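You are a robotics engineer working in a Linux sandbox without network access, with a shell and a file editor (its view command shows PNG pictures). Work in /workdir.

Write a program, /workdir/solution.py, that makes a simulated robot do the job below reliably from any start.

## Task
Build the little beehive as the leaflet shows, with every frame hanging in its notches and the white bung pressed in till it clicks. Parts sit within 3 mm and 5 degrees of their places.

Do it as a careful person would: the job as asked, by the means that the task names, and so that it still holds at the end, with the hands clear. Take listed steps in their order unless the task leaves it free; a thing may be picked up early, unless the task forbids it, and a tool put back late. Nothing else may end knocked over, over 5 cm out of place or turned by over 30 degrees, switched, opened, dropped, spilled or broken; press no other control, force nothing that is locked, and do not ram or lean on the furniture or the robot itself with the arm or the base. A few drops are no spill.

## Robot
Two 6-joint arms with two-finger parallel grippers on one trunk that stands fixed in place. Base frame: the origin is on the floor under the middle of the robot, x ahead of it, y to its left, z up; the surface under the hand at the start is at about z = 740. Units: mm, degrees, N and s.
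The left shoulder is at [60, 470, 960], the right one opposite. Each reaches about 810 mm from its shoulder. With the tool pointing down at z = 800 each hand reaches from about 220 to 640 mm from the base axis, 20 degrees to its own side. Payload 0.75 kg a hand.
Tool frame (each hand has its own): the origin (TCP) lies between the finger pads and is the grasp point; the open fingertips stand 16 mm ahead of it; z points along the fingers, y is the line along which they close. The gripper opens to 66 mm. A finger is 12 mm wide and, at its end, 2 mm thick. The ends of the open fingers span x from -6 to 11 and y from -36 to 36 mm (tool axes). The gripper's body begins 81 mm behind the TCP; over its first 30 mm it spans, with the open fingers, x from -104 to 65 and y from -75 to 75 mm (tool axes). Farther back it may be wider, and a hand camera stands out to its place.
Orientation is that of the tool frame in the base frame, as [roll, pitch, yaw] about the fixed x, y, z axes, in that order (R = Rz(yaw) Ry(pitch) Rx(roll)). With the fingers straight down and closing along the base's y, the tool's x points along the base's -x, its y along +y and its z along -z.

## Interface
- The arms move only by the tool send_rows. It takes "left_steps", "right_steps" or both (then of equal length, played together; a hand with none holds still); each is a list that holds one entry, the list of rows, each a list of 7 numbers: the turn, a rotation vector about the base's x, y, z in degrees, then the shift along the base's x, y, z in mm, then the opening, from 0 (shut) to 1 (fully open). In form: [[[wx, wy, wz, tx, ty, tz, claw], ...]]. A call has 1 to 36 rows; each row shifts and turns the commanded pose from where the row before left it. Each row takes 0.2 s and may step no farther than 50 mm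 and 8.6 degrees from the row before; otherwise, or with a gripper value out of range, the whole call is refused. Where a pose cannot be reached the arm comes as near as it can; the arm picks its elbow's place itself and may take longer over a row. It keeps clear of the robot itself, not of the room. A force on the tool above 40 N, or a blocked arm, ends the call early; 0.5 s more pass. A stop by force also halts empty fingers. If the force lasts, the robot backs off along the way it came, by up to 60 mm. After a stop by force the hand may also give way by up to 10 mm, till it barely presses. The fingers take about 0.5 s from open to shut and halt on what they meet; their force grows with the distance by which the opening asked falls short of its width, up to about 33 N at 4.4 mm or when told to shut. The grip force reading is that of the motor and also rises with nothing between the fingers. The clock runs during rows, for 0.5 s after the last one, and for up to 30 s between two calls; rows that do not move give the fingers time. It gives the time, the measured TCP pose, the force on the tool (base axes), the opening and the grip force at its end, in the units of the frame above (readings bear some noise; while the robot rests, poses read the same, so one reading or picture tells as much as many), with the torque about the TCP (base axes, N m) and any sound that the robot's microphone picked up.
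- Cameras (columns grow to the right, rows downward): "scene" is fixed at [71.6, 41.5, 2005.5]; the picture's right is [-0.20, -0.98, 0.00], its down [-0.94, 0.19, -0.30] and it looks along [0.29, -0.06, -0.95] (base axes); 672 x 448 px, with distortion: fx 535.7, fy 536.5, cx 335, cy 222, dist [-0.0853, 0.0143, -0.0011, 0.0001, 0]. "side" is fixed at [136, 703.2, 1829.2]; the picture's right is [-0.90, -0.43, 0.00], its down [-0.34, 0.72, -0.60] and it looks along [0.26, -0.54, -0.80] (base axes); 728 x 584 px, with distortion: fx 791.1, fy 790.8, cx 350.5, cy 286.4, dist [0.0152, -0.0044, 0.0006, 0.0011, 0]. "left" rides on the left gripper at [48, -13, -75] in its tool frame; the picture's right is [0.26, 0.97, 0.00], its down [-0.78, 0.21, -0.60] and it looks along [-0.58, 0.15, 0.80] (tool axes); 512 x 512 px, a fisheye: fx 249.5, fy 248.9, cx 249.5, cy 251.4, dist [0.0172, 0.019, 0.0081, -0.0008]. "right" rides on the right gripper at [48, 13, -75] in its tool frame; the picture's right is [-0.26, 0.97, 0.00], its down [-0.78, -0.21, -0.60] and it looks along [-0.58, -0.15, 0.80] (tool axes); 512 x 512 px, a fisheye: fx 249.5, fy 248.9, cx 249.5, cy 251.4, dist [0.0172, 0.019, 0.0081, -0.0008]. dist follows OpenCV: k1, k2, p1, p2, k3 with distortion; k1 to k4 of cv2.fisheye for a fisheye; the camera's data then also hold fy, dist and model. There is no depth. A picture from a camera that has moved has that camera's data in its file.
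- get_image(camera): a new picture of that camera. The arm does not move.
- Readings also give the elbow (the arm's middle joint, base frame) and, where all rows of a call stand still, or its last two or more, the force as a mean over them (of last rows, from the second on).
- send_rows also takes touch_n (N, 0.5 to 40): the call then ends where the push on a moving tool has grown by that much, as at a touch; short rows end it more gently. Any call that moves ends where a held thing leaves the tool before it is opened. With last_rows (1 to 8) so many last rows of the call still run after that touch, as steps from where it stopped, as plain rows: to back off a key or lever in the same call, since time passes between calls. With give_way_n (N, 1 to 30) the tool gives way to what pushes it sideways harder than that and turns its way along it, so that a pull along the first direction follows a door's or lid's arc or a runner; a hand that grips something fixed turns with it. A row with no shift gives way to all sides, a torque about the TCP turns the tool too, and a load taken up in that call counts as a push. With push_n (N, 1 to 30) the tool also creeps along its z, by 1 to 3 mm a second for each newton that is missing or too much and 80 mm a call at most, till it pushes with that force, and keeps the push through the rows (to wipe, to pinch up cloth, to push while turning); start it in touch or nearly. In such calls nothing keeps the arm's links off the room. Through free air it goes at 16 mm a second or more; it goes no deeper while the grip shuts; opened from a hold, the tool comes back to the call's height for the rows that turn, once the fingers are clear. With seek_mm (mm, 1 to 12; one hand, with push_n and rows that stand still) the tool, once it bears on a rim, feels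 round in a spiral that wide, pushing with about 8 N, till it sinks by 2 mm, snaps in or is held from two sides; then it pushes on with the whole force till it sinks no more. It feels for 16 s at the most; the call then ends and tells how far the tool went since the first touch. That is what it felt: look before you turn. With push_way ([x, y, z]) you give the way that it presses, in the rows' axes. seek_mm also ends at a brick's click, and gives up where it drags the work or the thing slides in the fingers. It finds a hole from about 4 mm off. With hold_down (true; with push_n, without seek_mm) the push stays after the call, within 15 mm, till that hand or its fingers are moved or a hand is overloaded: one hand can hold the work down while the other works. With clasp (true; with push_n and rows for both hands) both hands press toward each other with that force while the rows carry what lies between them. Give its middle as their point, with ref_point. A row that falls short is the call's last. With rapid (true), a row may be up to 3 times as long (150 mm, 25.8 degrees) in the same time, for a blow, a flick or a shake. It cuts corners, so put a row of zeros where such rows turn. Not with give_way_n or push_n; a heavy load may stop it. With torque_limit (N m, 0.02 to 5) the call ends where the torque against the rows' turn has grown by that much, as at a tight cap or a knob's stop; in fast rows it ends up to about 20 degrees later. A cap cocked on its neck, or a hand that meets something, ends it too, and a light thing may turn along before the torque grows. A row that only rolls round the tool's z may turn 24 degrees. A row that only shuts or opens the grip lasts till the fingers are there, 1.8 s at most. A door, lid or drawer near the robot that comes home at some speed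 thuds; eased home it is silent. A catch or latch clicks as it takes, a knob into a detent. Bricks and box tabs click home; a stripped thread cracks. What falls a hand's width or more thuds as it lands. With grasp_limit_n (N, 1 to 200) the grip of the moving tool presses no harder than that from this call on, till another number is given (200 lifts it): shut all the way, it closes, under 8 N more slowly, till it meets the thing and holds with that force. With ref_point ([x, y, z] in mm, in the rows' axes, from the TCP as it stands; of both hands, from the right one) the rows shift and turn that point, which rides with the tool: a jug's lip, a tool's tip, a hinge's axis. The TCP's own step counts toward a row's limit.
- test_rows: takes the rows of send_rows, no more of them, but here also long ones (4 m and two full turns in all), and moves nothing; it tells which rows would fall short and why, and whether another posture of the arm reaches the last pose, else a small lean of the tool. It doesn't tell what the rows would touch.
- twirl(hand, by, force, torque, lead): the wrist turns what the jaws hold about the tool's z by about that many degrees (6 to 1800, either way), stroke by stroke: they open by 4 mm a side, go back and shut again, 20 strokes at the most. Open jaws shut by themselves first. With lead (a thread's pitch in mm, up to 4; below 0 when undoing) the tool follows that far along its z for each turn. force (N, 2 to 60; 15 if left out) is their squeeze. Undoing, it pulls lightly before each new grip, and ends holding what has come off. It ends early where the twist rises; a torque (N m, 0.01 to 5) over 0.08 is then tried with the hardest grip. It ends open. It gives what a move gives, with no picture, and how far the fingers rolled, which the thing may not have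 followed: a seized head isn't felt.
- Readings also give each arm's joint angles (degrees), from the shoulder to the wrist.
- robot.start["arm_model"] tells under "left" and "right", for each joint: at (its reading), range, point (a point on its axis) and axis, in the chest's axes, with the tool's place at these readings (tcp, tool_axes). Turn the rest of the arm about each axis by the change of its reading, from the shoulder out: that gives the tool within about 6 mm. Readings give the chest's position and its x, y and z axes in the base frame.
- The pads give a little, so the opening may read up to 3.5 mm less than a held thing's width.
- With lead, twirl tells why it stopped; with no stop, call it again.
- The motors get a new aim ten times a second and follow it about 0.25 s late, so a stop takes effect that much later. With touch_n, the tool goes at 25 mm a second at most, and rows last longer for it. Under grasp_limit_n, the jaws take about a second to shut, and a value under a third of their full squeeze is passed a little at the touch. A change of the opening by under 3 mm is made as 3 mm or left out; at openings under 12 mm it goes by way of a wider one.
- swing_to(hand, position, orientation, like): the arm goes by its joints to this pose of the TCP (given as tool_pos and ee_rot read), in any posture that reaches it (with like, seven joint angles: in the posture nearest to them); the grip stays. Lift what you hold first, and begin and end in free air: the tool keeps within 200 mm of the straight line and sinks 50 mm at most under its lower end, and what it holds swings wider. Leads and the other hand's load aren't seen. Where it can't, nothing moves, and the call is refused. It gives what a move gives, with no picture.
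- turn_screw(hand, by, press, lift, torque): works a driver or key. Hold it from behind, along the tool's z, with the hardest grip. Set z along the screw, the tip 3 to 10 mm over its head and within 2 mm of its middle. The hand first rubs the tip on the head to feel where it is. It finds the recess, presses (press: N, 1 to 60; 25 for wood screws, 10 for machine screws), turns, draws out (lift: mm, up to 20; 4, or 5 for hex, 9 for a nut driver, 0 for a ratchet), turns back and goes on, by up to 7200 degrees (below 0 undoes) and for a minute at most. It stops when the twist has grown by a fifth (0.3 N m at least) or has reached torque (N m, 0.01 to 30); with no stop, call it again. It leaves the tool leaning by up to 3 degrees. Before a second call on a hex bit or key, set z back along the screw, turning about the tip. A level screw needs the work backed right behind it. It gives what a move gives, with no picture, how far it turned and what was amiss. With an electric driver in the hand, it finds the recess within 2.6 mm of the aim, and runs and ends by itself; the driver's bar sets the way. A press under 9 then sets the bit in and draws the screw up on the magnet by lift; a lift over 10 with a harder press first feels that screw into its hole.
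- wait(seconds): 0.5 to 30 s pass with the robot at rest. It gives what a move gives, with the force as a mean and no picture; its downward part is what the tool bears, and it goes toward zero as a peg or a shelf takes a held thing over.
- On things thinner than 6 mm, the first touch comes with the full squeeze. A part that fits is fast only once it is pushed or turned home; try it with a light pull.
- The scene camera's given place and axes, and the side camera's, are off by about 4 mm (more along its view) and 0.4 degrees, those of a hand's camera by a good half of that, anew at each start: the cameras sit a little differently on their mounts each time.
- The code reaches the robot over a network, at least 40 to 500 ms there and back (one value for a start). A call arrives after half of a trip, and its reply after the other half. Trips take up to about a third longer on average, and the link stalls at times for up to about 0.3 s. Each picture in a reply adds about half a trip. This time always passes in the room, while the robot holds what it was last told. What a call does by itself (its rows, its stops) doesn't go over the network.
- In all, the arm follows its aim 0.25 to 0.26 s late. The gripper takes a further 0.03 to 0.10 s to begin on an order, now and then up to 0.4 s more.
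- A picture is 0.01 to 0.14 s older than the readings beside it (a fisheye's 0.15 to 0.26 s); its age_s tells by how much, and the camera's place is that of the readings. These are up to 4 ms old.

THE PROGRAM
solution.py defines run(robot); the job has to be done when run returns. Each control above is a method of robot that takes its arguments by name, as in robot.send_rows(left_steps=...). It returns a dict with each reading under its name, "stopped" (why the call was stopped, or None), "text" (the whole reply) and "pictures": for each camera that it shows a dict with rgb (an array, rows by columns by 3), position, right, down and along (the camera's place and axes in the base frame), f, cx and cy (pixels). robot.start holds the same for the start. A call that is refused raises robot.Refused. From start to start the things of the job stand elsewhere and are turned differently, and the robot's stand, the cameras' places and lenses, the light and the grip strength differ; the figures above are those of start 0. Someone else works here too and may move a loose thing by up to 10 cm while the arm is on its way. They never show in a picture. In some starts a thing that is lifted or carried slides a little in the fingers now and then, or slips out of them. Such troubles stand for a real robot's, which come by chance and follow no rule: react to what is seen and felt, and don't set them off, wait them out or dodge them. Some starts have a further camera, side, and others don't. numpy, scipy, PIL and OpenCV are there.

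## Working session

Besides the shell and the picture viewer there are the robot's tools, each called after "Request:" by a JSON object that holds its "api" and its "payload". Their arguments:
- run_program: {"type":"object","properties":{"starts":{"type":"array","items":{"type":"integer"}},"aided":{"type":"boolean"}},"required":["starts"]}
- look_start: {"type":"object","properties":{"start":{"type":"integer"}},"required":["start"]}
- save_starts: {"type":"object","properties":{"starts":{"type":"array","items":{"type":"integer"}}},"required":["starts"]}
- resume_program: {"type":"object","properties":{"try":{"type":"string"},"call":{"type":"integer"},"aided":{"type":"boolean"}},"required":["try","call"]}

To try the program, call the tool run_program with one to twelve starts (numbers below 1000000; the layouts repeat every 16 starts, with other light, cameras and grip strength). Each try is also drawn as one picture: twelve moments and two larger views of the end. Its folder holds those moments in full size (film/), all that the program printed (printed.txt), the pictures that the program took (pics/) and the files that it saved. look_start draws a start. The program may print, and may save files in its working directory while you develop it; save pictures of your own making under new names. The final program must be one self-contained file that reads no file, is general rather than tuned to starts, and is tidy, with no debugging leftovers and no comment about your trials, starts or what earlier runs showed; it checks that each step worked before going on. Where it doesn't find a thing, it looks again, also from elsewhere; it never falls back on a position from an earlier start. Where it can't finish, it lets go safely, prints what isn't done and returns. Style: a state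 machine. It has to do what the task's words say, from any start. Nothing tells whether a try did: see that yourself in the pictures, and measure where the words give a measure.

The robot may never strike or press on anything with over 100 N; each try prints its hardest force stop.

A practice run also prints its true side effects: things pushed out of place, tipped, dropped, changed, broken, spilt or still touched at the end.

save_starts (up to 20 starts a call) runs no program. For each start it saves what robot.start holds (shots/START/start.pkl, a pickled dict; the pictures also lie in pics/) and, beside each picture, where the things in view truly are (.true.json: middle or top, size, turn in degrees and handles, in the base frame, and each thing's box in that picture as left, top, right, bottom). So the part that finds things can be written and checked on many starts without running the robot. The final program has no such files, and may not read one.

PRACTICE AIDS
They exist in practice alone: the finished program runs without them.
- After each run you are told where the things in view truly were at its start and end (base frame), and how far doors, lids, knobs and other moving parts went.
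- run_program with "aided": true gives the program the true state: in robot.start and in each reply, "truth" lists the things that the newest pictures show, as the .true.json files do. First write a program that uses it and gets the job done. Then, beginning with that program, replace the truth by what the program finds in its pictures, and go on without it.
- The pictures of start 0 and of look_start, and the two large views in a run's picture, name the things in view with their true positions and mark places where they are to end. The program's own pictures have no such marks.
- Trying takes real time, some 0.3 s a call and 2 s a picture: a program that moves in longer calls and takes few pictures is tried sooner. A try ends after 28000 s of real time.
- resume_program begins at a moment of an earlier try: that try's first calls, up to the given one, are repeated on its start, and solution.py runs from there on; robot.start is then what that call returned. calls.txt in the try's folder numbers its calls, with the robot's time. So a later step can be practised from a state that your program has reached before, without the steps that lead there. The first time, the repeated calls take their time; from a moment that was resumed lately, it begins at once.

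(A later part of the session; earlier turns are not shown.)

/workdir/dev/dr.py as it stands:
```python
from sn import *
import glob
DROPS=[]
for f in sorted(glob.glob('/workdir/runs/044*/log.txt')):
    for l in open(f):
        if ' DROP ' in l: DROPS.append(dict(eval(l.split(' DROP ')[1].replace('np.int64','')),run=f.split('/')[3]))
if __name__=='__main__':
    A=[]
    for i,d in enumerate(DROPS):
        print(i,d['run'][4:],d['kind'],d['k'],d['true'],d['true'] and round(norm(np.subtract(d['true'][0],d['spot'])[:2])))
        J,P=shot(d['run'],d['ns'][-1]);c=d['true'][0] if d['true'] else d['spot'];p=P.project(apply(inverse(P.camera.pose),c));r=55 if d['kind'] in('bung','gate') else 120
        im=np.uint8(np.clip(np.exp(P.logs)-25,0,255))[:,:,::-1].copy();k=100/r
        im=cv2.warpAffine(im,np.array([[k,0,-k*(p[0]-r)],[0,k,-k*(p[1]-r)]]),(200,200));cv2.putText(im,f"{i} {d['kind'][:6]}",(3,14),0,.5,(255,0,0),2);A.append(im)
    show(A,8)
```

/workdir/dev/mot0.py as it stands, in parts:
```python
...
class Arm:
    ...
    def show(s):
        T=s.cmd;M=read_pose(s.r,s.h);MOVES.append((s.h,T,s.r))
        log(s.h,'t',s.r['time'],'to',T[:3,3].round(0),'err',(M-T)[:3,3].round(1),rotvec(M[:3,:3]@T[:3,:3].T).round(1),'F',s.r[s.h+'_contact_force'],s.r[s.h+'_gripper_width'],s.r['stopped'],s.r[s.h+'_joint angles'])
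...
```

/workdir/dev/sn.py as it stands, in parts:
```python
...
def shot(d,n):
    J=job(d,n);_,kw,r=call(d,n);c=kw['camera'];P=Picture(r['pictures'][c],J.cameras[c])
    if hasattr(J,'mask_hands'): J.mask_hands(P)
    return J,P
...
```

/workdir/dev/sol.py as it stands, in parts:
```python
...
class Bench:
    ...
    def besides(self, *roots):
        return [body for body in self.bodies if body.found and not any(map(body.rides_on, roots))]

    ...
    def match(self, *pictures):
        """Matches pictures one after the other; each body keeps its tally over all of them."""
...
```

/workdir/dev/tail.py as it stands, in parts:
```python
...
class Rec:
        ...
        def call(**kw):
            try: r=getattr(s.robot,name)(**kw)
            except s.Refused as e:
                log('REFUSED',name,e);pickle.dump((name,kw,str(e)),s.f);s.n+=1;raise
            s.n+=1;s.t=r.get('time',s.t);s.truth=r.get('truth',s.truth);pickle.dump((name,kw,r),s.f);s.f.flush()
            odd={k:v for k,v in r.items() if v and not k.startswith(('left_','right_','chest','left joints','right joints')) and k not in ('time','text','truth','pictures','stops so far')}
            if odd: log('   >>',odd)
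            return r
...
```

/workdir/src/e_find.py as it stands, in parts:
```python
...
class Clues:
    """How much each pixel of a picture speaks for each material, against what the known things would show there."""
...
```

```bash
cd /workdir/dev; export OMP_NUM_THREADS=1 OPENBLAS_NUM_THREADS=1; cat > dr0.py <<'E'
from dr import *
os.makedirs('drops',exist_ok=True)
for i,d in enumerate(DROPS):
    pickle.dump({n:call(d['run'],n) for n in d['ns']},open(f'drops/{i}.pkl','wb'))
E
python3 dr0.py; cat > dr3.py <<'E'
from dr import *
A=[]
for i in map(int,sys.argv[1:]):
    d=DROPS[i];row=[]
    for n in d['ns'][-3:]:
        J,P=shot(d['run'],n);part=J.bodies[d['index']];J.match(P);C=Clues(P,J.besides(),J.table)
        o=(C.suits[part.shape.material[-1],C.bins]-C.expected)*(P.hidden==0)
        im=np.uint8(np.clip(np.exp(P.logs)-25,0,255))[:,:,::-1]*.7;im[...,1]+=np.clip(o,0,2)*70;im[...,2]-=np.clip(o,0,2)*70
        A.append(cv2.resize(np.uint8(np.clip(im,0,255)),(480,420)))
show(A,3)
E
python3 dr3.py 30 34
```

```text
(no output)
```

View /workdir/dev/a.png

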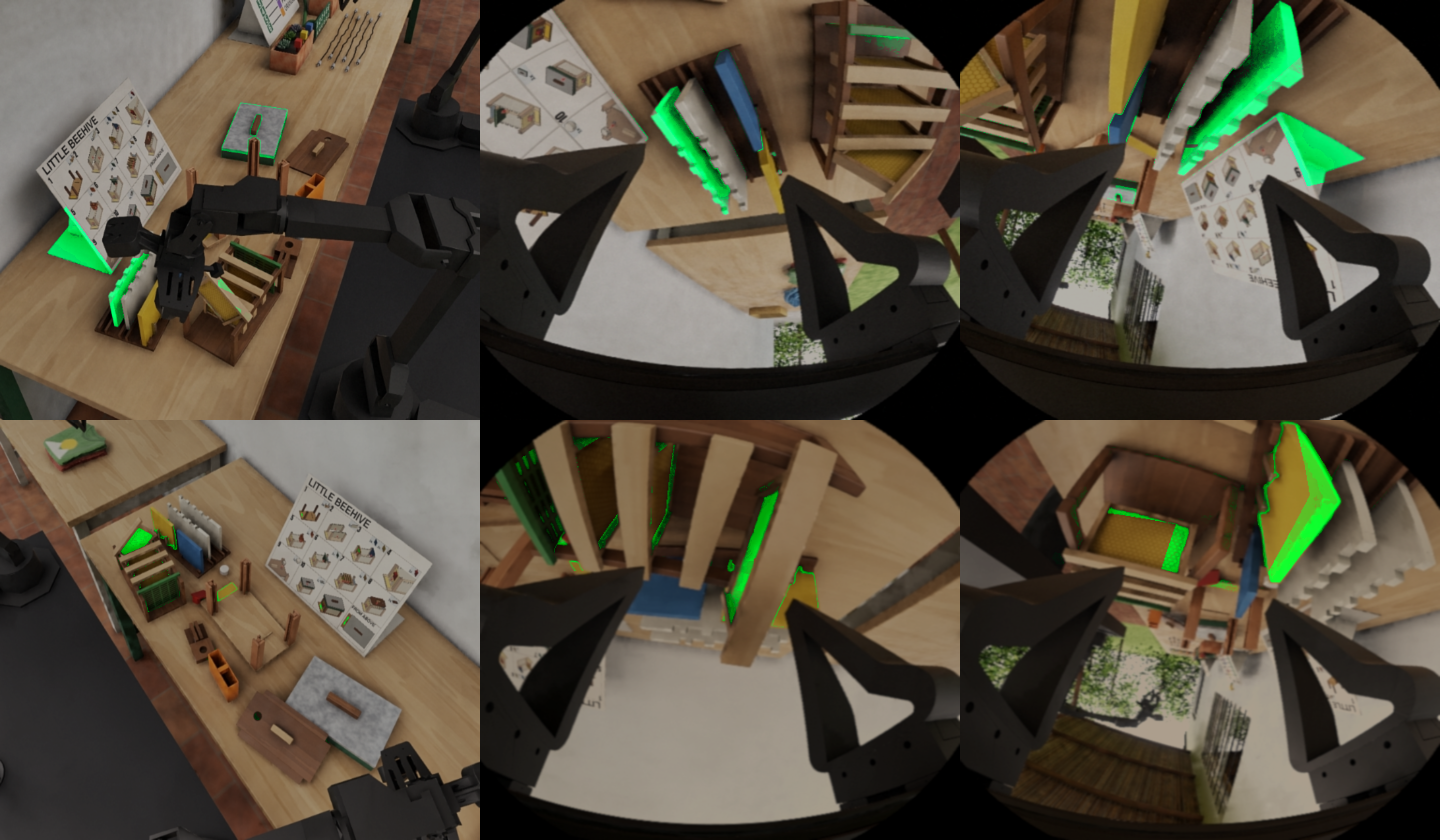

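```bash
cd /workdir; ls; ls src dev | head -80; wc -l src/*.py; ls /tmp/src_043 /tmp/src_042 2>&1 | head -30; diff -rq src /tmp/src_043
```

```text
__pycache__
dev
pics
runs
shots
solution.py
src
start0
dev:
a.png
b.png
b1.py
b2.py
ba.pkl
bg.py
bi.py
bu.py
build.sh
bw.py
c1.py
chaos.py
chaos2.py
ck.py
co.npy
co.py
co2.py
cq.py
d1.py
d2.py
d3.py
d4.py
dr.py
dr0.py
dr2.py
dr3.py
drops
drops.py
e1.py
e2.py
e3.py
e4.py
e5.py
e6.py
ed.py
f1.py
f2.py
fin.py
fit0.py
fr.py
fr2.py
fr3.py
g1.py
g2.py
g3.py
g4.py
geo0.py
gl
hull.npy
jl
k1.py
k2.py
kin.py
l1.py
lat.py
lat2.py
lg
lk
log.txt
m0.png
m1.png
m2.py
mk.py
mo.png
mo.py
mod0.py
mont.py
mot0.py
mv.py
of.py
of2.py
of3.py
ov.py
p1.py
p2.py
params.json
pl.py
plot.py
probe.py
    88 src/a_base.py
   194 src/b_kit.py
   161 src/c_belief.py
   314 src/d_sight.py
   210 src/e_find.py
   273 src/f_arm.py
   168 src/g_grips.py
   165 src/h_plan.py
   320 src/i_bench.py
   163 src/j_hands.py
   414 src/k_job.py
  2470 total
/tmp/src_042:
a_base.py
b_kit.py
c_belief.py
d_sight.py
e_find.py
f_arm.py
g_grips.py
h_plan.py
i_bench.py
j_hands.py
k_job.py

/tmp/src_043:
a_base.py
b_kit.py
c_belief.py
d_sight.py
e_find.py
f_arm.py
g_grips.py
h_plan.py
i_bench.py
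j_hands.py
k_job.py
Files src/e_find.py and /tmp/src_043/e_find.py differ
```

```bash
cd /workdir; cat src/a_base.py src/b_kit.py src/c_belief.py
```

```text
"""Builds the little beehive with two arms, in the order of its leaflet.

Pictures are matched against box models of the kit. One Kalman filter holds where every part is and how far the
arms and cameras are from their readings. The hive is slid over the table to where an arm can reach the next seat,
each part is steered into its seat by sight, and it is checked there before the next one is taken.
Units: mm, degrees, N.
"""
import collections
import functools
import itertools

import cv2
import numpy as np
from scipy import linalg, ndimage, sparse
from scipy.sparse import csgraph
from scipy.spatial.transform import Rotation

norm = np.linalg.norm


# ---------------------------------------------------------------------------------------------------- geometry

def pose(shift=(0, 0, 0), turn=(0, 0, 0)):
    """The 4 x 4 pose with this position and this rotation vector."""
    T = np.eye(4)
    T[:3, :3] = cv2.Rodrigues(np.radians(np.array(turn, float)))[0]
    T[:3, 3] = shift
    return T


def at(x=0, y=0, z=0, yaw=0):
    return pose((x, y, z), (0, 0, yaw))


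def turned(x=0, y=0, z=0):
    return pose(turn=(x, y, z))


def inverse(T):
    back = np.eye(4)
    back[:3, :3] = T[:3, :3].T
    back[:3, 3] = -T[:3, 3] @ T[:3, :3]
    return back


def apply(T, points):
    return np.asarray(points, float) @ T[:3, :3].T + T[:3, 3]


def turn_of(T):
    return np.degrees(Rotation.from_matrix(T[:3, :3]).as_rotvec())


def yaw_of(T):
    return np.degrees(np.arctan2(T[1, 0], T[0, 0]))


def flat(T, height):
    return at(*T[:2, 3], height, yaw_of(T))


def wrap(angle):
    return (angle + 180) % 360 - 180


def unit(v):
    return v / (norm(v, axis=-1, keepdims=True) + 1e-12)


def between(A, B, part):
    """The pose that lies this part of the way from A to B."""
    step = inverse(A) @ B
    return A @ pose(part * step[:3, 3], part * turn_of(step))


def apart(A, B):
    """Distance and angle between two poses."""
    step = inverse(A) @ B
    return norm(step[:3, 3]), norm(turn_of(step))


def adjoint(T):
    """Takes a small shift and turn in the axes of T to the same motion in the outer axes."""
    x, y, z = np.radians(T[:3, 3])
    A = np.zeros((6, 6))
    A[:3, :3] = A[3:, 3:] = T[:3, :3]
    A[:3, 3:] = np.array([[0, -z, y], [z, 0, -x], [-y, x, 0]]) @ T[:3, :3]
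    return A


# ---------------------------------------------------------------------------------------------------- the kit

TABLE_Z = 740.0

# Colours from shade to full light, in a picture that is balanced on the table's middle colour.
PALETTE = {
    'table': ((140, 108, 75), (200, 165, 120), (222, 193, 150)),
    'pine': ((160, 127, 90), (213, 182, 137), (230, 203, 160)),
    'lime': ((130, 100, 65), (223, 194, 152), (255, 235, 200)),
    'cedar': ((77, 44, 25), (154, 102, 67), (210, 158, 118)),
    'walnut': ((26, 14, 9), (99, 64, 44), (160, 118, 92)),
    'wax': ((35, 22, 4), (100, 72, 22), (212, 177, 69)),
    'yellow': ((120, 85, 18), (222, 190, 67), (252, 228, 102)),
    'orange': ((35, 8, 3), (177, 88, 31), (248, 165, 85)),
    'red': ((86, 19, 11), (184, 58, 49), (225, 110, 103)),
    'green': ((25, 40, 14), (55, 105, 52), (105, 178, 110)),
    'bottle': ((30, 48, 31), (46, 72, 50), (72, 104, 78)),
    'blue': ((36, 60, 90), (61, 104, 152), (112, 166, 220)),
    'white': ((120, 113, 100), (197, 191, 179), (270, 272, 265)),
    'zinc': ((140, 143, 150), (190, 196, 203), (221, 228, 236)),
    'steel': ((70, 50, 15), (150, 118, 40), (200, 190, 170)),
    'robot': ((10, 10, 10), (40, 40, 40), (80, 80, 82)),
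}
# How much more than wood's these colours vary when seen from near by.
SHEEN = {'wax': 1.3, 'yellow': 1.7, 'orange': 2, 'red': 2.2, 'green': 2.2, 'blue': 1.6, 'white': 1.5, 'steel': 2.5}
MATERIALS = list(PALETTE)
BACKGROUND = len(MATERIALS)

FRAME_NOTCHES = (24, -10, -44, -78)
EXCLUDER_NOTCH, HOLE_X = 48, 76
FLOOR_TOP, WALL_TOP, POST_TOP = 12, 112, 138


def box(material, x, y, z, mirror='', round_=False):
    """A box (or upright cylinder) and its mirror images. Each span is (from, to) or a half width."""
    boxes = [np.array([(-v, v) if np.isscalar(v) else sorted(v) for v in (x, y, z)], float)]
    for axis in map('xy'.index, mirror):
        boxes += [np.where(np.arange(3)[:, None] == axis, -b[:, ::-1], b) for b in boxes]
    return [(MATERIALS.index(material) if material else BACKGROUND, b, round_) for b in boxes]


def side_wall():
    notches = [(x, 9.9) for x in FRAME_NOTCHES] + [(EXCLUDER_NOTCH, 4.9)]
    ends = sorted([-100.4, 100.4] + [x + side * half for x, half in notches for side in (-1, 1)])
    return [box('white', 100.4, 5, (0, 91.6))] + [box('white', ends[i:i + 2], 5, (91.6, 100)) for i in range(0, 12, 2)]


def wall_rack():
    def rails(x, y, mirror=''):
        return [box('walnut', x, (y + side * 5.8, y + side * 11.9), (8, 19.6), mirror) for side in (-1, 1)]
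    return [box('walnut', 124, 74.3, (0, 8)), *rails(124, 0), *rails(124, 52),
            *rails((16, 31), -52, 'x'), *rails((105, 120), -52, 'x')]


POST = (FLOOR_TOP, POST_TOP - 0.6)
MODELS = {
    'floor': [box('pine', (-158.8, 118.7), 73.7, (1.5, FLOOR_TOP)),
              box('cedar', (95.3, 118.7), (67.6, 73.7), POST, 'xy'),
              box('cedar', (112.6, 118.7), (50.3, 67.6), POST, 'xy'),
              box('cedar', (101.4, 112.6), (56.4, 67.6), POST, 'xy'),
              box('cedar', (95.3, 101.4), (50.3, 56.4), POST, 'xy'),
              box('pine', (54.7, 58.6), 40, (FLOOR_TOP, FLOOR_TOP + 5)),
              box('yellow', (-157, -123.3), 50, (FLOOR_TOP, FLOOR_TOP + 0.3))],
    'side wall': side_wall(),
    'end wall': [box('blue', 56, 5, (0, 100))],
    'entrance wall': [box('yellow', 56, 5, (12, 100)), box('yellow', (15.5, 56), 5, (0, 12), 'x'),
                      box('steel', (20.7, 24.8), (-10, -5), (0, 35), 'x'),
                      box('steel', (16, 24.8), (-12.4, -10), (0, 35), 'x')],
    'gate': [box('red', 19.8, 2, (0, 52)), box('red', 11.6, (-21, -2), (40.2, 51.5)),
             box('robot', 5.5, (-2.05, 0), (0, 6.5))],
    'feeder': [box('orange', (14.1, 16.6), 53.7, (0, 84), 'x'), box('orange', 14.1, (51.5, 53.7), (0, 84), 'y'),
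               box('orange', 14.1, 5.7, (68, 84)), box('orange', 14.1, 51.5, (0, 3))],
    'excluder': [box('green', 4, 67, (-8, 0)), box('green', 1.5, 54.7, (-98, -8))],
    'frame': [box('lime', 9.1, 67, (-8, 0)), box('lime', 7.7, (46, 52.6), (-85, -8), 'y'),
              box('lime', 4.7, 46, (-85, -78.5)), box('wax', 2, 46, (-78.5, -8))],
    'crown board': [box('walnut', 112, 49, (0, 5.8)), box('walnut', 94, (49, 67), (0, 5.8), 'y'),
                    box('lime', 29.4, 7.9, (5.8, 21.6)), box(None, (65, 87), 11, (5, 5.85), round_=True)],
    'bung': [box('white', 15, 15, (6.5, 19.6), round_=True), box('white', 10.2, 10.2, (0.2, 6.5), round_=True)],
    'roof': [box('bottle', (121, 127.5), 82.7, (0, 26.4), 'x'), box('bottle', 121, (76, 82.7), (0, 26.4), 'y'),
             box('zinc', 127.5, 82.7, (26.4, 36.7)), box('cedar', 44, 8.4, (36.7, 54.7))],
    'rack': wall_rack(),
    'cradle': [box('walnut', 114.5, 66.7, (0, 7.5)), box('walnut', 114.5, (57.3, 66.7), (86.2, 102), 'y'),
               box('walnut', (100, 114.5), (57.3, 66.7), (7.5, 86.2), 'xy')],
    'block': [box('walnut', 57.4, 30, (0, 2.5)), box('walnut', (2.5, 57.4), 30, (2.5, 18)),
              box('walnut', (-57.4, 2.5), (2.6, 11.6), (2.5, 25.8), 'y')],
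    'leaflet': [box('white', (0, 298), 209, (-2, 0))],
    'table': [box('table', (100, 1200), 1200, (TABLE_Z - 100, TABLE_Z))],
    'trunk': [box('robot', 135, 560, (0, 930))],
}


class Shape:
    """A union of boxes and upright cylinders, with sample points on its edges and faces."""
    EDGE_STEP = 2.5

    def __init__(self, groups):
        materials, spans, rounds = zip(*itertools.chain(*groups))
        self.material, self.round = np.array(materials), np.array(rounds)
        self.low, self.high = np.array(spans).transpose(2, 0, 1)
        self.middle, self.half = (self.low + self.high) / 2, (self.high - self.low) / 2
        self.bounds = np.array([self.low.min(0), self.high.max(0)])
        self.corners = np.array(list(itertools.product(*self.bounds.T)))
        self.edge, self.tangent, self.line = self.sample_edges()
        self.rank = np.arange(len(self.edge)) * 0.618034 % 1

    def sample_edges(self):
        """Points on the outer edges, the edges' directions there, and the number of each point's edge."""
        points, tangents = [], []
        for middle, half, is_round in zip(self.middle, self.half, self.round):
            if is_round:
                a = np.linspace(0, 2 * np.pi, 36, endpoint=False)
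                for end in (-1, 1):
                    points.append(middle + half * np.c_[np.cos(a), np.sin(a), np.full(36, end)])
                    tangents.append(np.c_[-np.sin(a), np.cos(a), np.zeros(36)])
                continue
            for axis, u, v in itertools.product(range(3), (-1, 1), (-1, 1)):
                n = round(2 * half[axis] / self.EDGE_STEP)
                line = np.c_[np.linspace(-1, 1, 2 * n + 1)[1::2], np.full(n, u), np.full(n, v)]
                points.append(middle + half * np.roll(line, axis, 1))
                tangents.append(np.tile(np.eye(3)[axis], (n, 1)))
        lines = np.repeat(np.arange(len(points)), [len(line) for line in points])
        points, tangents = np.vstack(points), np.vstack(tangents)
        u = np.cross(tangents, np.where(abs(tangents[:, 2:]) > 0.5, [1, 0, 0], [0, 0, 1]))
        v = np.cross(tangents, u)
        around = [self.material_at(points + 0.2 * (i * u + j * v)) for i, j in ((1, 1), (1, -1), (-1, -1), (-1, 1))]
        a, b, c, d = around
        real = ~((a == b) & (c == d) | (a == d) & (b == c)) & (np.min(around, 0) < 0)
        return points[real], tangents[real], lines[real]

    def distances(self, points):
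        """Signed distance of each point from each solid."""
        out = abs(points[:, None] - self.middle)
        out[:, self.round, 0] = norm(out[:, self.round, :2], axis=2)
        out[:, self.round, 1] = 0
        out -= self.half
        return norm(np.maximum(out, 0), axis=2) + np.minimum(out.max(2), 0)

    def material_at(self, points):
        inside = self.distances(points)[:, ::-1] < 0
        return np.where(inside.any(1), self.material[::-1][inside.argmax(1)], -1)

    def cast(self, origin, rays):
        """The rays that pass the bounds: their indices, depths, and the materials and face axes that they hit."""
        def slabs(scale, low, high):
            near, far = 0, np.inf
            for axis in range(3):
                a, b = low[:, axis, None] * scale[axis], high[:, axis, None] * scale[axis]
                near, far = np.maximum(near, np.minimum(a, b)), np.minimum(far, np.maximum(a, b))
            return near, far

        scale = np.ascontiguousarray(1 / (rays.T + 1e-12), np.float32)
        low, high = np.float32(self.low - origin), np.float32(self.high - origin)
        index = np.flatnonzero(np.less(*slabs(scale, low.min(0)[None], high.max(0)[None])))
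        scale = scale.take(index, 1)
        near, far = slabs(scale, low, high)
        for i in np.flatnonzero(self.round):
            flat, off = rays[index, :2], (origin - self.middle[i])[:2]
            a, b = (flat * flat).sum(1) + 1e-12, flat @ off
            root = np.sqrt(np.maximum(b * b - a * (off @ off - self.half[i, 0] ** 2), 0))
            near[i], far[i] = np.maximum(near[i], (-b - root) / a), np.minimum(far[i], (root - b) / a)
        near[near >= far] = np.inf
        solid = near.argmin(0)
        face = np.minimum(low[solid] * scale.T, high[solid] * scale.T).argmax(1)
        return index, near.min(0), self.material[solid], face


@functools.lru_cache(None)
def shape_of(kind):
    return Shape(MODELS[kind])


def cast(rays, placed):
    """Depth, body number, material and face that rays from the origin hit among (shape, pose) pairs."""
    depth = np.full(len(rays), np.inf)
    body, material, face = (np.full(len(rays), v) for v in (-1, BACKGROUND, -1))
    for number, (shape, T) in enumerate(placed):
        index, d, m, f = shape.cast(inverse(T)[:3, 3], rays @ T[:3, :3])
        nearer = d < depth[index]
        index = index[nearer]
        depth[index], body[index], material[index], face[index] = d[nearer], number, m[nearer], f[nearer]
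    return depth, body, material, face


def clearance(points, placed, limit=30.0):
    """The least distance, up to the limit, of points from (shape, pose) pairs; below zero inside one."""
    for shape, T in placed:
        local = (points - T[:3, 3]) @ T[:3, :3]
        reach = max(limit, 0)
        local = local[((local > shape.bounds[0] - reach) & (local < shape.bounds[1] + reach)).all(1)]
        if len(local):
            limit = min(limit, shape.distances(local).min())
    return limit


# ---------------------------------------------------------------------------------------------------- kinematics

SHOULDER = {'left': (60, 470, 960), 'right': (60, -470, 960)}
UPPER_ARM, FOREARM, HAND = np.hypot(60, 300), 300.0, 199.8
ELBOW_SET = np.degrees(np.arctan2(60, 300))
JOINT_OFFSETS = ((0, 0, 0), (0, 0, 0), (60, 0, 300), (0, 0, FOREARM), (0, 0, 0), (0, 0, HAND))
JOINT_AXES = np.eye(3)[[2, 1, 1, 2, 1, 2]]
CAMERA_MOUNT = {'left': at(47.8, -13.4, -75.5, -104.83) @ turned(x=36.63) @ turned(z=180),
                'right': at(48.1, 12.6, -75.05, -75.17) @ turned(x=36.63) @ turned(z=180)}


def links(q):
    """The poses of an arm's six links, seen from its shoulder; the last one is the tool's."""
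    return list(itertools.accumulate(map(pose, JOINT_OFFSETS, JOINT_AXES * np.asarray(q)[:, None]), np.matmul))


def joints_for(T):
    """Joint angles for tool poses seen from the shoulder; the arm is straight where one is too far."""
    x, y, z = np.moveaxis(T[..., :3, 3] - HAND * T[..., :3, 2], -1, 0)
    cosine = (x * x + y * y + z * z - UPPER_ARM ** 2 - FOREARM ** 2) / (2 * UPPER_ARM * FOREARM)
    bend = np.arccos(np.clip(cosine, -1, 1))
    slope = np.arctan2(np.hypot(x, y), z) - np.arctan2(FOREARM * np.sin(bend), UPPER_ARM + FOREARM * np.cos(bend))
    waist = np.arctan2(y, x)
    c, s = np.cos(waist)[..., None], np.sin(waist)[..., None]
    outward, across, up = c * T[..., 0, :] + s * T[..., 1, :], c * T[..., 1, :] - s * T[..., 0, :], T[..., 2, :]
    c, s = np.cos(slope + bend)[..., None], np.sin(slope + bend)[..., None]
    under, ahead = c * outward - s * up, s * outward + c * up
    q = (waist, slope, bend, np.arctan2(across[..., 2], under[..., 2]), np.arccos(np.clip(ahead[..., 2], -1, 1)),
         np.arctan2(ahead[..., 1], -ahead[..., 0]))
    return np.degrees(np.stack(q, -1)) + (0, -ELBOW_SET, ELBOW_SET, 0, 0, 0)


def strain(q):
    """How awkward postures are: 0 if easy, 1 at the edge of what the arm can be trusted with."""
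    easy = np.array([(-100, -60, 60, -130, 35, -135), (100, 60, 135, 130, 108, 135)])
    edge = np.array([(-130, -85, 28, -166, 14, -166), (130, 68, 155, 166, 122, 166)])
    bent = np.maximum((q - easy[0]) / (edge[0] - easy[0]), (q - easy[1]) / (edge[1] - easy[1])).max(-1)
    waist, upper, lower = np.radians([q[..., 0], q[..., 1] + ELBOW_SET, q[..., 1] + q[..., 2]])
    wrist = UPPER_ARM * np.exp(1j * upper) + FOREARM * np.exp(1j * lower)
    off_trunk = np.hypot(np.maximum(wrist.imag * np.cos(waist) - 55, 0), np.maximum(wrist.real + 35, 0))
    return np.maximum(np.maximum(bent, (120 - off_trunk) / 35), 0)


# ---------------------------------------------------------------------------------------------------- belief

class Belief:
    """A Kalman filter over small corrections, six numbers each, to a tree of frames."""

    def __init__(self):
        self.frames = []
        self.covariance = np.zeros((0, 0))

    def add(self, frame):
        self.frames.append(frame)
        self.covariance = np.pad(self.covariance, (0, 6))
        return slice(len(self.covariance) - 6, len(self.covariance))

    def correct(self, change):
        for frame in self.frames:
            frame.correct(change[frame.slot])

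    def save(self):
        return self.covariance.copy(), [dict(vars(frame)) for frame in self.frames]

    def restore(self, saved):
        self.covariance = saved[0].copy()
        for frame, values in zip(self.frames, saved[1]):
            frame.__dict__ = dict(values)


class Frame:
    """A frame whose pose in its parent (or in the room) is known only so well."""

    def __init__(self, belief, parent, local, spread):
        self.belief, self.slot = belief, belief.add(self)
        self.put(parent, local, spread)

    @property
    def pose(self):
        return self.parent.pose @ self.local if self.parent else self.local

    def own_motion(self):
        return adjoint(self.pose)

    def motion(self):
        """How the frame moves with each of the filter's numbers."""
        J = self.parent.motion() if self.parent else np.zeros((6, len(self.belief.covariance)))
        J[:, self.slot] += self.own_motion()
        return J

    def correct(self, change):
        self.local = self.local @ pose(change[:3], change[3:])

    def put(self, parent, local, spread):
        """Forgets where the frame was and places it anew."""
        self.parent, self.local = parent, local
        self.belief.covariance[self.slot] = self.belief.covariance[:, self.slot] = 0
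        self.loosen(spread)

    def loosen(self, spread, axes=np.eye(4)):
        """Allows that the frame has moved by about so much, along and round axes that are given in its own."""
        modes = adjoint(axes) * spread
        self.belief.covariance[self.slot, self.slot] += modes @ modes.T

    def hand_to(self, parent):
        """Lets the frame ride with another parent from where it is now."""
        T, P = self.pose, self.belief.covariance
        rows = adjoint(inverse(T)) @ (self.motion() - (parent.motion() if parent else 0))
        P[self.slot] = rows @ P
        P[:, self.slot] = P @ rows.T
        self.parent, self.local = parent, inverse(parent.pose) @ T if parent else T

    def rides_on(self, frame):
        return self is frame or self.parent is not None and self.parent.rides_on(frame)


class Joints(Frame):
    """The end of an arm; its six numbers are what the joints' readings are off by."""

    def __init__(self, belief, shoulder):
        self.reading, self.error = np.zeros(6), np.zeros(6)
        super().__init__(belief, shoulder, np.eye(4), (1, 1, 1, 3, 3, 4))

    def read(self, q):
        self.reading, self.local = q, links(q + self.error)[-1]

    def own_motion(self):
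        chain = links(self.reading + self.error)
        return np.array([adjoint(self.parent.pose @ T)[:, 3:] @ axis for T, axis in zip(chain, JOINT_AXES)]).T

    def correct(self, change):
        self.error = self.error + change
        self.read(self.reading)


class Body(Frame):
    """A thing of the kit. Of its edge samples, the last picture should have shown so many, and this part did match."""

    def __init__(self, belief, kind, parent=None, local=None, spread=(0,) * 6):
        super().__init__(belief, parent, at(z=TABLE_Z) if local is None else local, spread)
        self.kind, self.shape = kind, shape_of(kind)
        self.found, self.shown, self.match = False, 0, 0

    @property
    def root(self):
        return self.parent.root if isinstance(self.parent, Body) else self


def shown(bodies):
    return sum(body.shown for body in bodies)


def agreement(bodies):
    """What part of the edges of some bodies the last picture confirmed."""
    return sum(body.match * body.shown for body in bodies) / max(shown(bodies), 1)


def placed(bodies, T=np.eye(4)):
    return [(body.shape, T @ body.pose) for body in bodies]
```

```bash
cd /workdir; cat src/d_sight.py
```

```text
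# ---------------------------------------------------------------------------------------------------- pictures

COLOUR_LOW, COLOUR_STEP, COLOUR_BINS = np.array([3.1, -0.8, -1.2]), np.array([0.15, 0.03, 0.03]), (20, 70, 64)


def tones(logs):
    """Brightness, redness and blueness of logarithmic colours."""
    return logs @ np.array([[0, 1, 0], [1, -1, -1], [0, 0, 1]], np.float32)


def colour_bin(logs):
    cell = ((tones(logs) - COLOUR_LOW) / COLOUR_STEP + 0.5).astype(int)
    return np.ravel_multi_index(np.moveaxis(cell, -1, 0), COLOUR_BINS, mode='clip')


@functools.lru_cache(None)
def likeness():
    """How well each colour bin suits each material, from 0 to 1. Anything suits the background."""
    bins = np.indices(COLOUR_BINS).reshape(3, -1).T * COLOUR_STEP + COLOUR_LOW
    table = np.ones((BACKGROUND + 1, len(bins)), np.float32)
    for row, colours in zip(table, PALETTE.values()):
        shade, middle, lit = np.array(colours)
        stops = 0.4 * shade, shade, middle, lit, 1.3 * lit
        ramp = np.vstack([np.linspace(*ends, 7) for ends in zip(stops, stops[1:])])
        usual = np.r_[np.geomspace(0.02, 0.3, 7), np.ones(14), np.geomspace(0.3, 0.02, 7)]
        row[:] = np.max([weight * np.exp(-0.5 * (((bins - tone) / (0.16, 0.055, 0.055)) ** 2).sum(1))
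                         for weight, tone in zip(usual, tones(np.log(ramp + 25)))], 0)
    return table


@functools.lru_cache(None)
def rough_likeness():
    return likeness() ** np.float32([[0.2 / SHEEN.get(material, 1) ** 2] for material in (*MATERIALS, None)])


class Camera(Frame):
    """A camera's true place, the tint in which it shows the table, and its last tally of standing things."""
    tint, checked, shown, match = None, False, 0, 0


class Picture:
    """One picture with its lens, balanced on the table's colour, and with the robot's own dark shape masked."""

    def __init__(self, shot, camera):
        self.camera = camera
        self.focal = np.array([shot['f'], shot.get('fy', shot['f'])], float)
        self.centre = np.array([shot['cx'], shot['cy']], float)
        self.fisheye = shot.get('model') == 'fisheye'
        self.distortion = np.array(shot.get('dist', (0,) * 5), float)
        rgb = cv2.GaussianBlur(np.float32(shot['rgb']), (0, 0), 0.6)
        self.size = np.array(rgb.shape[1::-1])
        rgb *= self.balance(rgb)
        self.logs = np.log(rgb + 25)
        soft = cv2.GaussianBlur(rgb, (0, 0), 1.0)
        dark = np.uint8((soft.max(2) < 85) & (np.ptp(soft, axis=2) < 16))
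        _, label, stats, _ = cv2.connectedComponentsWithStats(cv2.morphologyEx(dark, cv2.MORPH_OPEN, np.ones((3, 3))))
        self.hidden = cv2.dilate(np.uint8((stats[:, cv2.CC_STAT_AREA] > 2000)[label] & (label > 0)), np.ones((9, 9)))

    @staticmethod
    def given_pose(shot):
        axes = np.c_[shot['right'], shot['down'], shot['along']]
        return pose(shot['position'], turn_of(axes))

    def balance(self, rgb):
        """Gains that give the commonest wood colour the table's value."""
        table = np.array(PALETTE['table'][1], np.float32)
        sample = tones(np.log(rgb[::4, ::4].reshape(-1, 3) + 1))
        sample = sample[sample[:, 0] > np.log(70)]
        if self.camera.tint is None:
            count, red, blue = np.histogram2d(*sample[:, 1:].T, bins=50, range=((0, 0.5), (-0.65, -0.15)))
            i, j = np.unravel_index(ndimage.gaussian_filter(count, 2, mode='constant').argmax(), count.shape)
            self.camera.tint = np.array([red[i], blue[j]]) + 0.005
        wood = sample[norm(sample[:, 1:] - self.camera.tint, axis=1) < 0.04, 0]
        level = np.median(wood) if len(wood) > 100 else np.log(table[1])
        return np.float32(table / np.exp(level + np.insert(self.camera.tint, 1, 0)))

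    def project(self, points):
        """Pixels of points that are given in the camera's axes."""
        k = self.distortion
        if self.fisheye:
            off = np.hypot(points[..., 0], points[..., 1]) + 1e-9
            angle = np.arctan2(off, points[..., 2])
            flat = points[..., :2] * (angle * np.polyval([*k[3::-1], 1], angle ** 2) / off)[..., None]
        else:
            x, y = np.moveaxis(np.clip(points[..., :2] / np.maximum(points[..., 2:], 1), -1.3, 1.3), -1, 0)
            r2 = x * x + y * y
            gain = 1 + r2 * (k[0] + r2 * (k[1] + r2 * k[4])) + 2 * (k[2] * y + k[3] * x)
            flat = np.stack([x * gain + k[3] * r2, y * gain + k[2] * r2], -1)
        return flat * self.focal + self.centre

    def hide(self, corners):
        hull = cv2.convexHull(np.int32(np.rint(self.project(corners))))
        cv2.fillConvexPoly(self.hidden, hull, 1)
        cv2.polylines(self.hidden, [hull], True, 1, 4)

    def reveal_beside(self, centres, radius):
        """Ahead of a hand's own fingertips, what is dark can be the robot only toward these balls."""
        beside = np.zeros_like(self.hidden)
        ahead = beside[:int(self.centre[1] - 0.3 * self.focal[1])]
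        cv2.circle(ahead, np.int32(self.centre), int(1.1 * self.focal[0]), 1, -1)
        for pixel, distance in zip(self.project(centres), norm(centres, axis=1)):
            cv2.circle(beside, np.int32(pixel), int(1.3 * self.focal[0] * radius / distance), 0, -1)
        self.hidden &= 1 - beside

    def rays(self, pixels):
        flat = ((np.asarray(pixels, float) - self.centre) / self.focal).reshape(-1, 1, 2)
        flat = (cv2.fisheye if self.fisheye else cv2).undistortPoints(flat, np.eye(3), self.distortion)[:, 0]
        return unit(np.c_[flat, np.ones(len(flat))])

    def shows(self, points):
        """Which of these points (camera axes) fall in the picture and beside the robot."""
        pixels = self.project(points)
        column, row = np.clip(pixels, 0, self.size - 1).astype(int).T
        inside = ((pixels > 4) & (pixels < self.size - 5)).all(1) & (unit(points)[:, 2] > 0.35)
        return inside & (self.hidden[row, column] == 0)


# ---------------------------------------------------------------------------------------------------- edge matching

class Edges:
    """Sample points on the edges that a picture should show, and the evidence for them along their normals."""

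    def __init__(self, picture, poses, body, line, points, tangents, sides):
        self.picture, self.body, self.sides = picture, body, sides
        self.pixel = picture.project(points)
        self.along = unit(picture.project(points + 0.1 * tangents) - self.pixel)
        self.normal = self.along[:, ::-1] * (-1, 1)
        slope = np.stack([((picture.project(points + 0.01 * e) - self.pixel) * self.normal).sum(1) * 100
                          for e in np.eye(3)], 1)
        self.share = np.where(sides[0] != sides[1], 1.0, 0.35)
        self.blur = np.hypot(1, 0.3 * norm(slope, axis=1))
        line = line * len(poses) + body
        crowd = np.bincount(line, self.share)[line]     # samples on one edge have that edge's fault in common
        self.weight = self.share / (self.blur ** 2 + crowd * (1 + (slope ** 2).sum(1)) / 16)
        self.shift = np.zeros((len(body), 6 * len(poses)))      # pixels per small motion of each body
        motion = np.c_[slope, np.radians(np.cross(points, slope))]
        for i, T in enumerate(poses):
            self.shift[body == i, 6 * i:6 * i + 6] = motion[body == i] @ adjoint(T)

    @classmethod
    def of(cls, picture, bodies):
        view = placed(bodies, inverse(picture.camera.pose))
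        samples = []
        for i, (shape, T) in enumerate(view):
            points, tangents = apply(T, shape.edge), shape.tangent @ T[:3, :3].T
            pixels_per_mm = picture.focal[0] * norm(np.cross(points, tangents), axis=1) / (points ** 2).sum(1)
            keep = np.flatnonzero(shape.rank < shape.EDGE_STEP * pixels_per_mm / (4 if picture.fisheye else 2.5))
            keep = keep[picture.shows(points[keep])]
            samples.append((np.full(len(keep), i), shape.line[keep], points[keep], tangents[keep]))
        body, line, points, tangents = map(np.concatenate, zip(*samples))
        rays = unit(points)
        aside = np.cross(rays, tangents)
        seen = (cast(rays, view)[0] > norm(points, axis=1) - 0.8) & (norm(aside, axis=1) > 0.15)
        body, line, points, tangents, rays, aside = (v[seen] for v in (body, line, points, tangents, rays, unit(aside)))
        hits = [cast(unit(rays + side / picture.focal[0] * aside), view)[1:] for side in (-1.2, 1.2)]
        owner, material, face = np.array(hits).transpose(1, 0, 2)
        keep = ((material[0] != material[1]) | (face[0] != face[1])) & (owner == body).any(0)
        poses = [T for _, T in view]
        return cls(picture, poses, body[keep], line[keep], points[keep], tangents[keep], material[:, keep])

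    def scan(self, reach, masked=True):
        """Measures, every half pixel up to reach on both sides, the contrast and how like the edge it looks."""
        steps = np.arange(-reach - 2, reach + 2.01, 0.5)
        line = self.pixel[:, None] + steps[:, None] * self.normal[:, None]
        logs = sum(cv2.remap(self.picture.logs, np.float32(line + off * self.along[:, None]), None, cv2.INTER_CUBIC,
                             borderMode=cv2.BORDER_REPLICATE) for off in (-1.3, 0, 1.3)) / 3
        change = (logs[:, 6:-2] - logs[:, 2:-6]) / 2
        self.steps = steps[4:-4]
        self.contrast = np.sqrt(change.mean(2) ** 2 + 6 * change.var(2))
        bins, table = colour_bin(logs), rough_likeness()
        suits = table[self.sides[0][:, None], bins[:, :-8]] * table[self.sides[1][:, None], bins[:, 8:]]
        self.evidence = self.contrast ** 2 / (self.contrast ** 2 + 0.045 ** 2) * (0.15 + 0.85 * suits)
        if masked:
            self.evidence *= cv2.remap(self.picture.hidden, np.float32(line[:, 4:-4]), None, cv2.INTER_NEAREST) == 0

    def search(self, rows, start, modes, rng):
        """The mix of modes (pixels per sample, unit prior) that lays these samples best on the evidence."""
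        spread = np.sqrt((modes ** 2).sum(1).mean())
        if spread < 1.2:
            return np.zeros(modes.shape[1])
        every = slice(None, None, len(rows) // 500 + 1)
        rows, start, modes = rows[every], start[every], modes[every]
        evidence = self.evidence[rows] - ndimage.uniform_filter1d(self.evidence[rows], 41, 1)
        mean, scatter = np.zeros(modes.shape[1]), 1.5 * np.eye(modes.shape[1])
        for blur in np.geomspace(np.clip(spread, 2, 6), 1.5, 6):
            mixes = rng.multivariate_normal(mean, scatter, 600, check_valid='ignore')
            index = np.clip((mixes @ modes.T + start - self.steps[0]) * 2 + 0.5, 0, len(self.steps) - 1).astype(int)
            score = ndimage.gaussian_filter1d(evidence, blur, 1)[np.arange(len(rows)), index] @ self.share[rows]
            best = mixes[np.argsort(0.003 * (mixes ** 2).sum(1) - score / (self.share[rows].sum() + 10))[:25]]
            mean, scatter = best.mean(0), 1.2 * np.cov(best.T)
        return best[0]

    def nearest(self, expected, width):
        """For each sample the offset of the likeliest contrast peak near the expected one, and its evidence."""
        c = self.contrast
        peak = (c[:, 1:-1] > c[:, :-2]) & (c[:, 1:-1] >= c[:, 2:])
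        worth = peak * self.evidence[:, 1:-1]
        pull = np.exp(-0.5 * ((self.steps[1:-1] - expected[:, None]) / width[:, None]) ** 2)
        i, j = np.arange(len(c)), (worth * c[:, 1:-1] ** 0.3 * pull).argmax(1)
        before, top, after = c[i, j], c[i, j + 1], c[i, j + 2]
        fraction = np.clip((after - before) / (2 * top - before - after + 1e-9), -1, 1)
        return self.steps[j + 1] + 0.25 * fraction, worth[i, j]

    def fit(self, prior, motion, origin, widths):
        """Robust fit of the bodies' motions. Gives them, their information, and each body's samples and match."""
        count = len(prior) // 6
        expected = np.bincount(self.body, self.share, count)
        trusted = np.ones(count)
        unsure = np.zeros(len(self.body))
        for width in widths:
            width = np.hypot(width, 3 * unsure)
            offset, worth = self.nearest(self.shift @ (motion - origin), width)
            offset += self.shift @ origin
            for _ in range(3):
                miss = 2 * (offset - self.shift @ motion) / width
                weight = trusted[self.body] * self.weight * worth / (1 + miss ** 2) ** 2
                information = self.shift.T @ (self.shift * weight[:, None])
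                shrink = np.eye(len(prior)) + prior @ information
                motion = np.linalg.solve(shrink, prior @ self.shift.T @ (weight * offset))
            unsure = np.sqrt((self.shift @ np.linalg.solve(shrink, prior) * self.shift).sum(1))
            agrees = np.minimum(2 * worth, 1) * self.share * (abs(offset - self.shift @ motion) < self.blur)
            match = np.bincount(self.body, agrees, count) / np.maximum(expected, 1)
            trusted = np.interp(match, (POOR_MATCH + 0.08, GOOD_MATCH), (0, 1)) * (expected >= 8)
        return motion, information, expected * (expected >= 8), match * (expected >= 8)


POOR_MATCH, GOOD_MATCH, SURE_MATCH = 0.24, 0.45, 0.85
FINGER_OUTLINE = (((-13.7, 36.6, -15), (-1.5, 32.9, 15.8)), ((-1.5, 32.9, 15.8), (8.4, 33.1, 15.7)),
                  ((7.9, 37.1, 15), (12.5, 46.8, -8)))


def root_of(covariance):
    values, vectors = np.linalg.eigh(covariance)
    return vectors * np.sqrt(np.maximum(values, 1e-10))


def model_error(frame, camera):
    """The covariance of what small faults of a model do to its pose in a picture."""
    size = norm(np.ptp(frame.shape.bounds, axis=0)) if isinstance(frame, Body) else 340
    distance = np.r_[1.3 / size * (inverse(frame.pose) @ camera.pose)[:3, 3], 0, 0, 0]
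    return np.diag(np.repeat((0.14, 27 / size), 3) ** 2) + np.outer(distance, distance)


class Sighting:
    """Brings the belief in line with one picture of some frames."""

    def __init__(self, picture, frames):
        self.picture, self.frames, self.belief = picture, frames, picture.camera.belief
        self.eye = picture.camera.motion()
        self.rows = np.vstack([adjoint(inverse(f.pose)) @ (f.motion() - self.eye) for f in frames])
        self.gain = self.belief.covariance @ self.rows.T
        self.prior = self.rows @ self.gain + linalg.block_diag(*(model_error(f, picture.camera) for f in frames))
        self.applied = np.zeros(len(self.gain))

    def adopt(self, motion, information=None):
        change = self.gain @ np.linalg.solve(self.prior, motion)
        self.belief.correct(change - self.applied)
        self.applied = change
        if information is not None:
            learnt = np.linalg.solve(np.eye(len(motion)) + information @ self.prior, information)
            P = self.belief.covariance - self.gain @ learnt @ self.gain.T
            self.belief.covariance = (P + P.T) / 2

    def rough_motion(self, edges, rng):
        """Searches first for the camera's error, which all bodies share, then for each body's own."""
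        P = self.belief.covariance
        eye = adjoint(inverse(self.picture.camera.pose)) @ self.eye
        shared = np.linalg.solve(root_of(eye @ P @ eye.T), eye @ self.gain).T
        own = self.prior - shared @ shared.T
        motion = shared @ edges.search(np.arange(len(edges.body)), np.zeros(len(edges.body)), edges.shift @ shared, rng)
        for i in np.flatnonzero(np.bincount(edges.body) > 12):
            rows, part = np.flatnonzero(edges.body == i), slice(6 * i, 6 * i + 6)
            modes = root_of(own[part, part])
            motion[part] += modes @ edges.search(rows, edges.shift[rows] @ motion, edges.shift[rows, part] @ modes, rng)
        return motion

    def match_bodies(self, rng):
        for body in self.frames:
            body.shown = body.match = 0
        edges = Edges.of(self.picture, self.frames)
        if len(edges.body) < 12:
            return
        spread = np.sqrt(np.percentile((edges.shift @ self.prior * edges.shift).sum(1), 98))
        edges.scan(int(np.clip(3 * spread + 4, 8, 45)))
        motion = self.rough_motion(edges, rng)
        motion = edges.fit(self.prior, motion, 0 * motion, (3, 2))[0]
        self.adopt(motion)
        edges = Edges.of(self.picture, self.frames)
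        if len(edges.body) < 12:
            return self.adopt(0 * motion)
        edges.scan(5)
        motion, information, *counts = edges.fit(self.prior, motion, self.rows @ self.applied, (2, 1.5, 1.5))
        self.adopt(motion, information)
        for body, shown, match in zip(self.frames, *counts):
            body.shown, body.match = shown, match

    def match_fingers(self, rng):
        """Finds how a hand's camera sits, from the outline of the fully open fingers."""
        T = inverse(self.picture.camera.local)
        lines = np.array([np.array(line)[::side] * (1, side, 1) for side in (1, -1) for line in FINGER_OUTLINE])
        points = np.linspace(lines[:, 0], lines[:, 1], 12)[2:-2].reshape(-1, 3)
        tangents = np.tile(unit(lines[:, 1] - lines[:, 0]), (8, 1))
        sides = np.repeat([[BACKGROUND], [MATERIALS.index('robot')]], len(points), 1)
        rows, zeros = np.arange(len(points)), np.zeros(len(points), int)
        edges = Edges(self.picture, [T], zeros, rows, apply(T, points), tangents @ T[:3, :3].T, sides)
        edges.scan(25, masked=False)
        modes = root_of(self.prior)
        motion = modes @ edges.search(rows, zeros, edges.shift @ modes, rng)
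        motion, information, _, (match,) = edges.fit(self.prior, motion, 0 * motion, (3, 2))
        if match > 0.7:
            self.adopt(motion, information / 4)
        return match > 0.7
```

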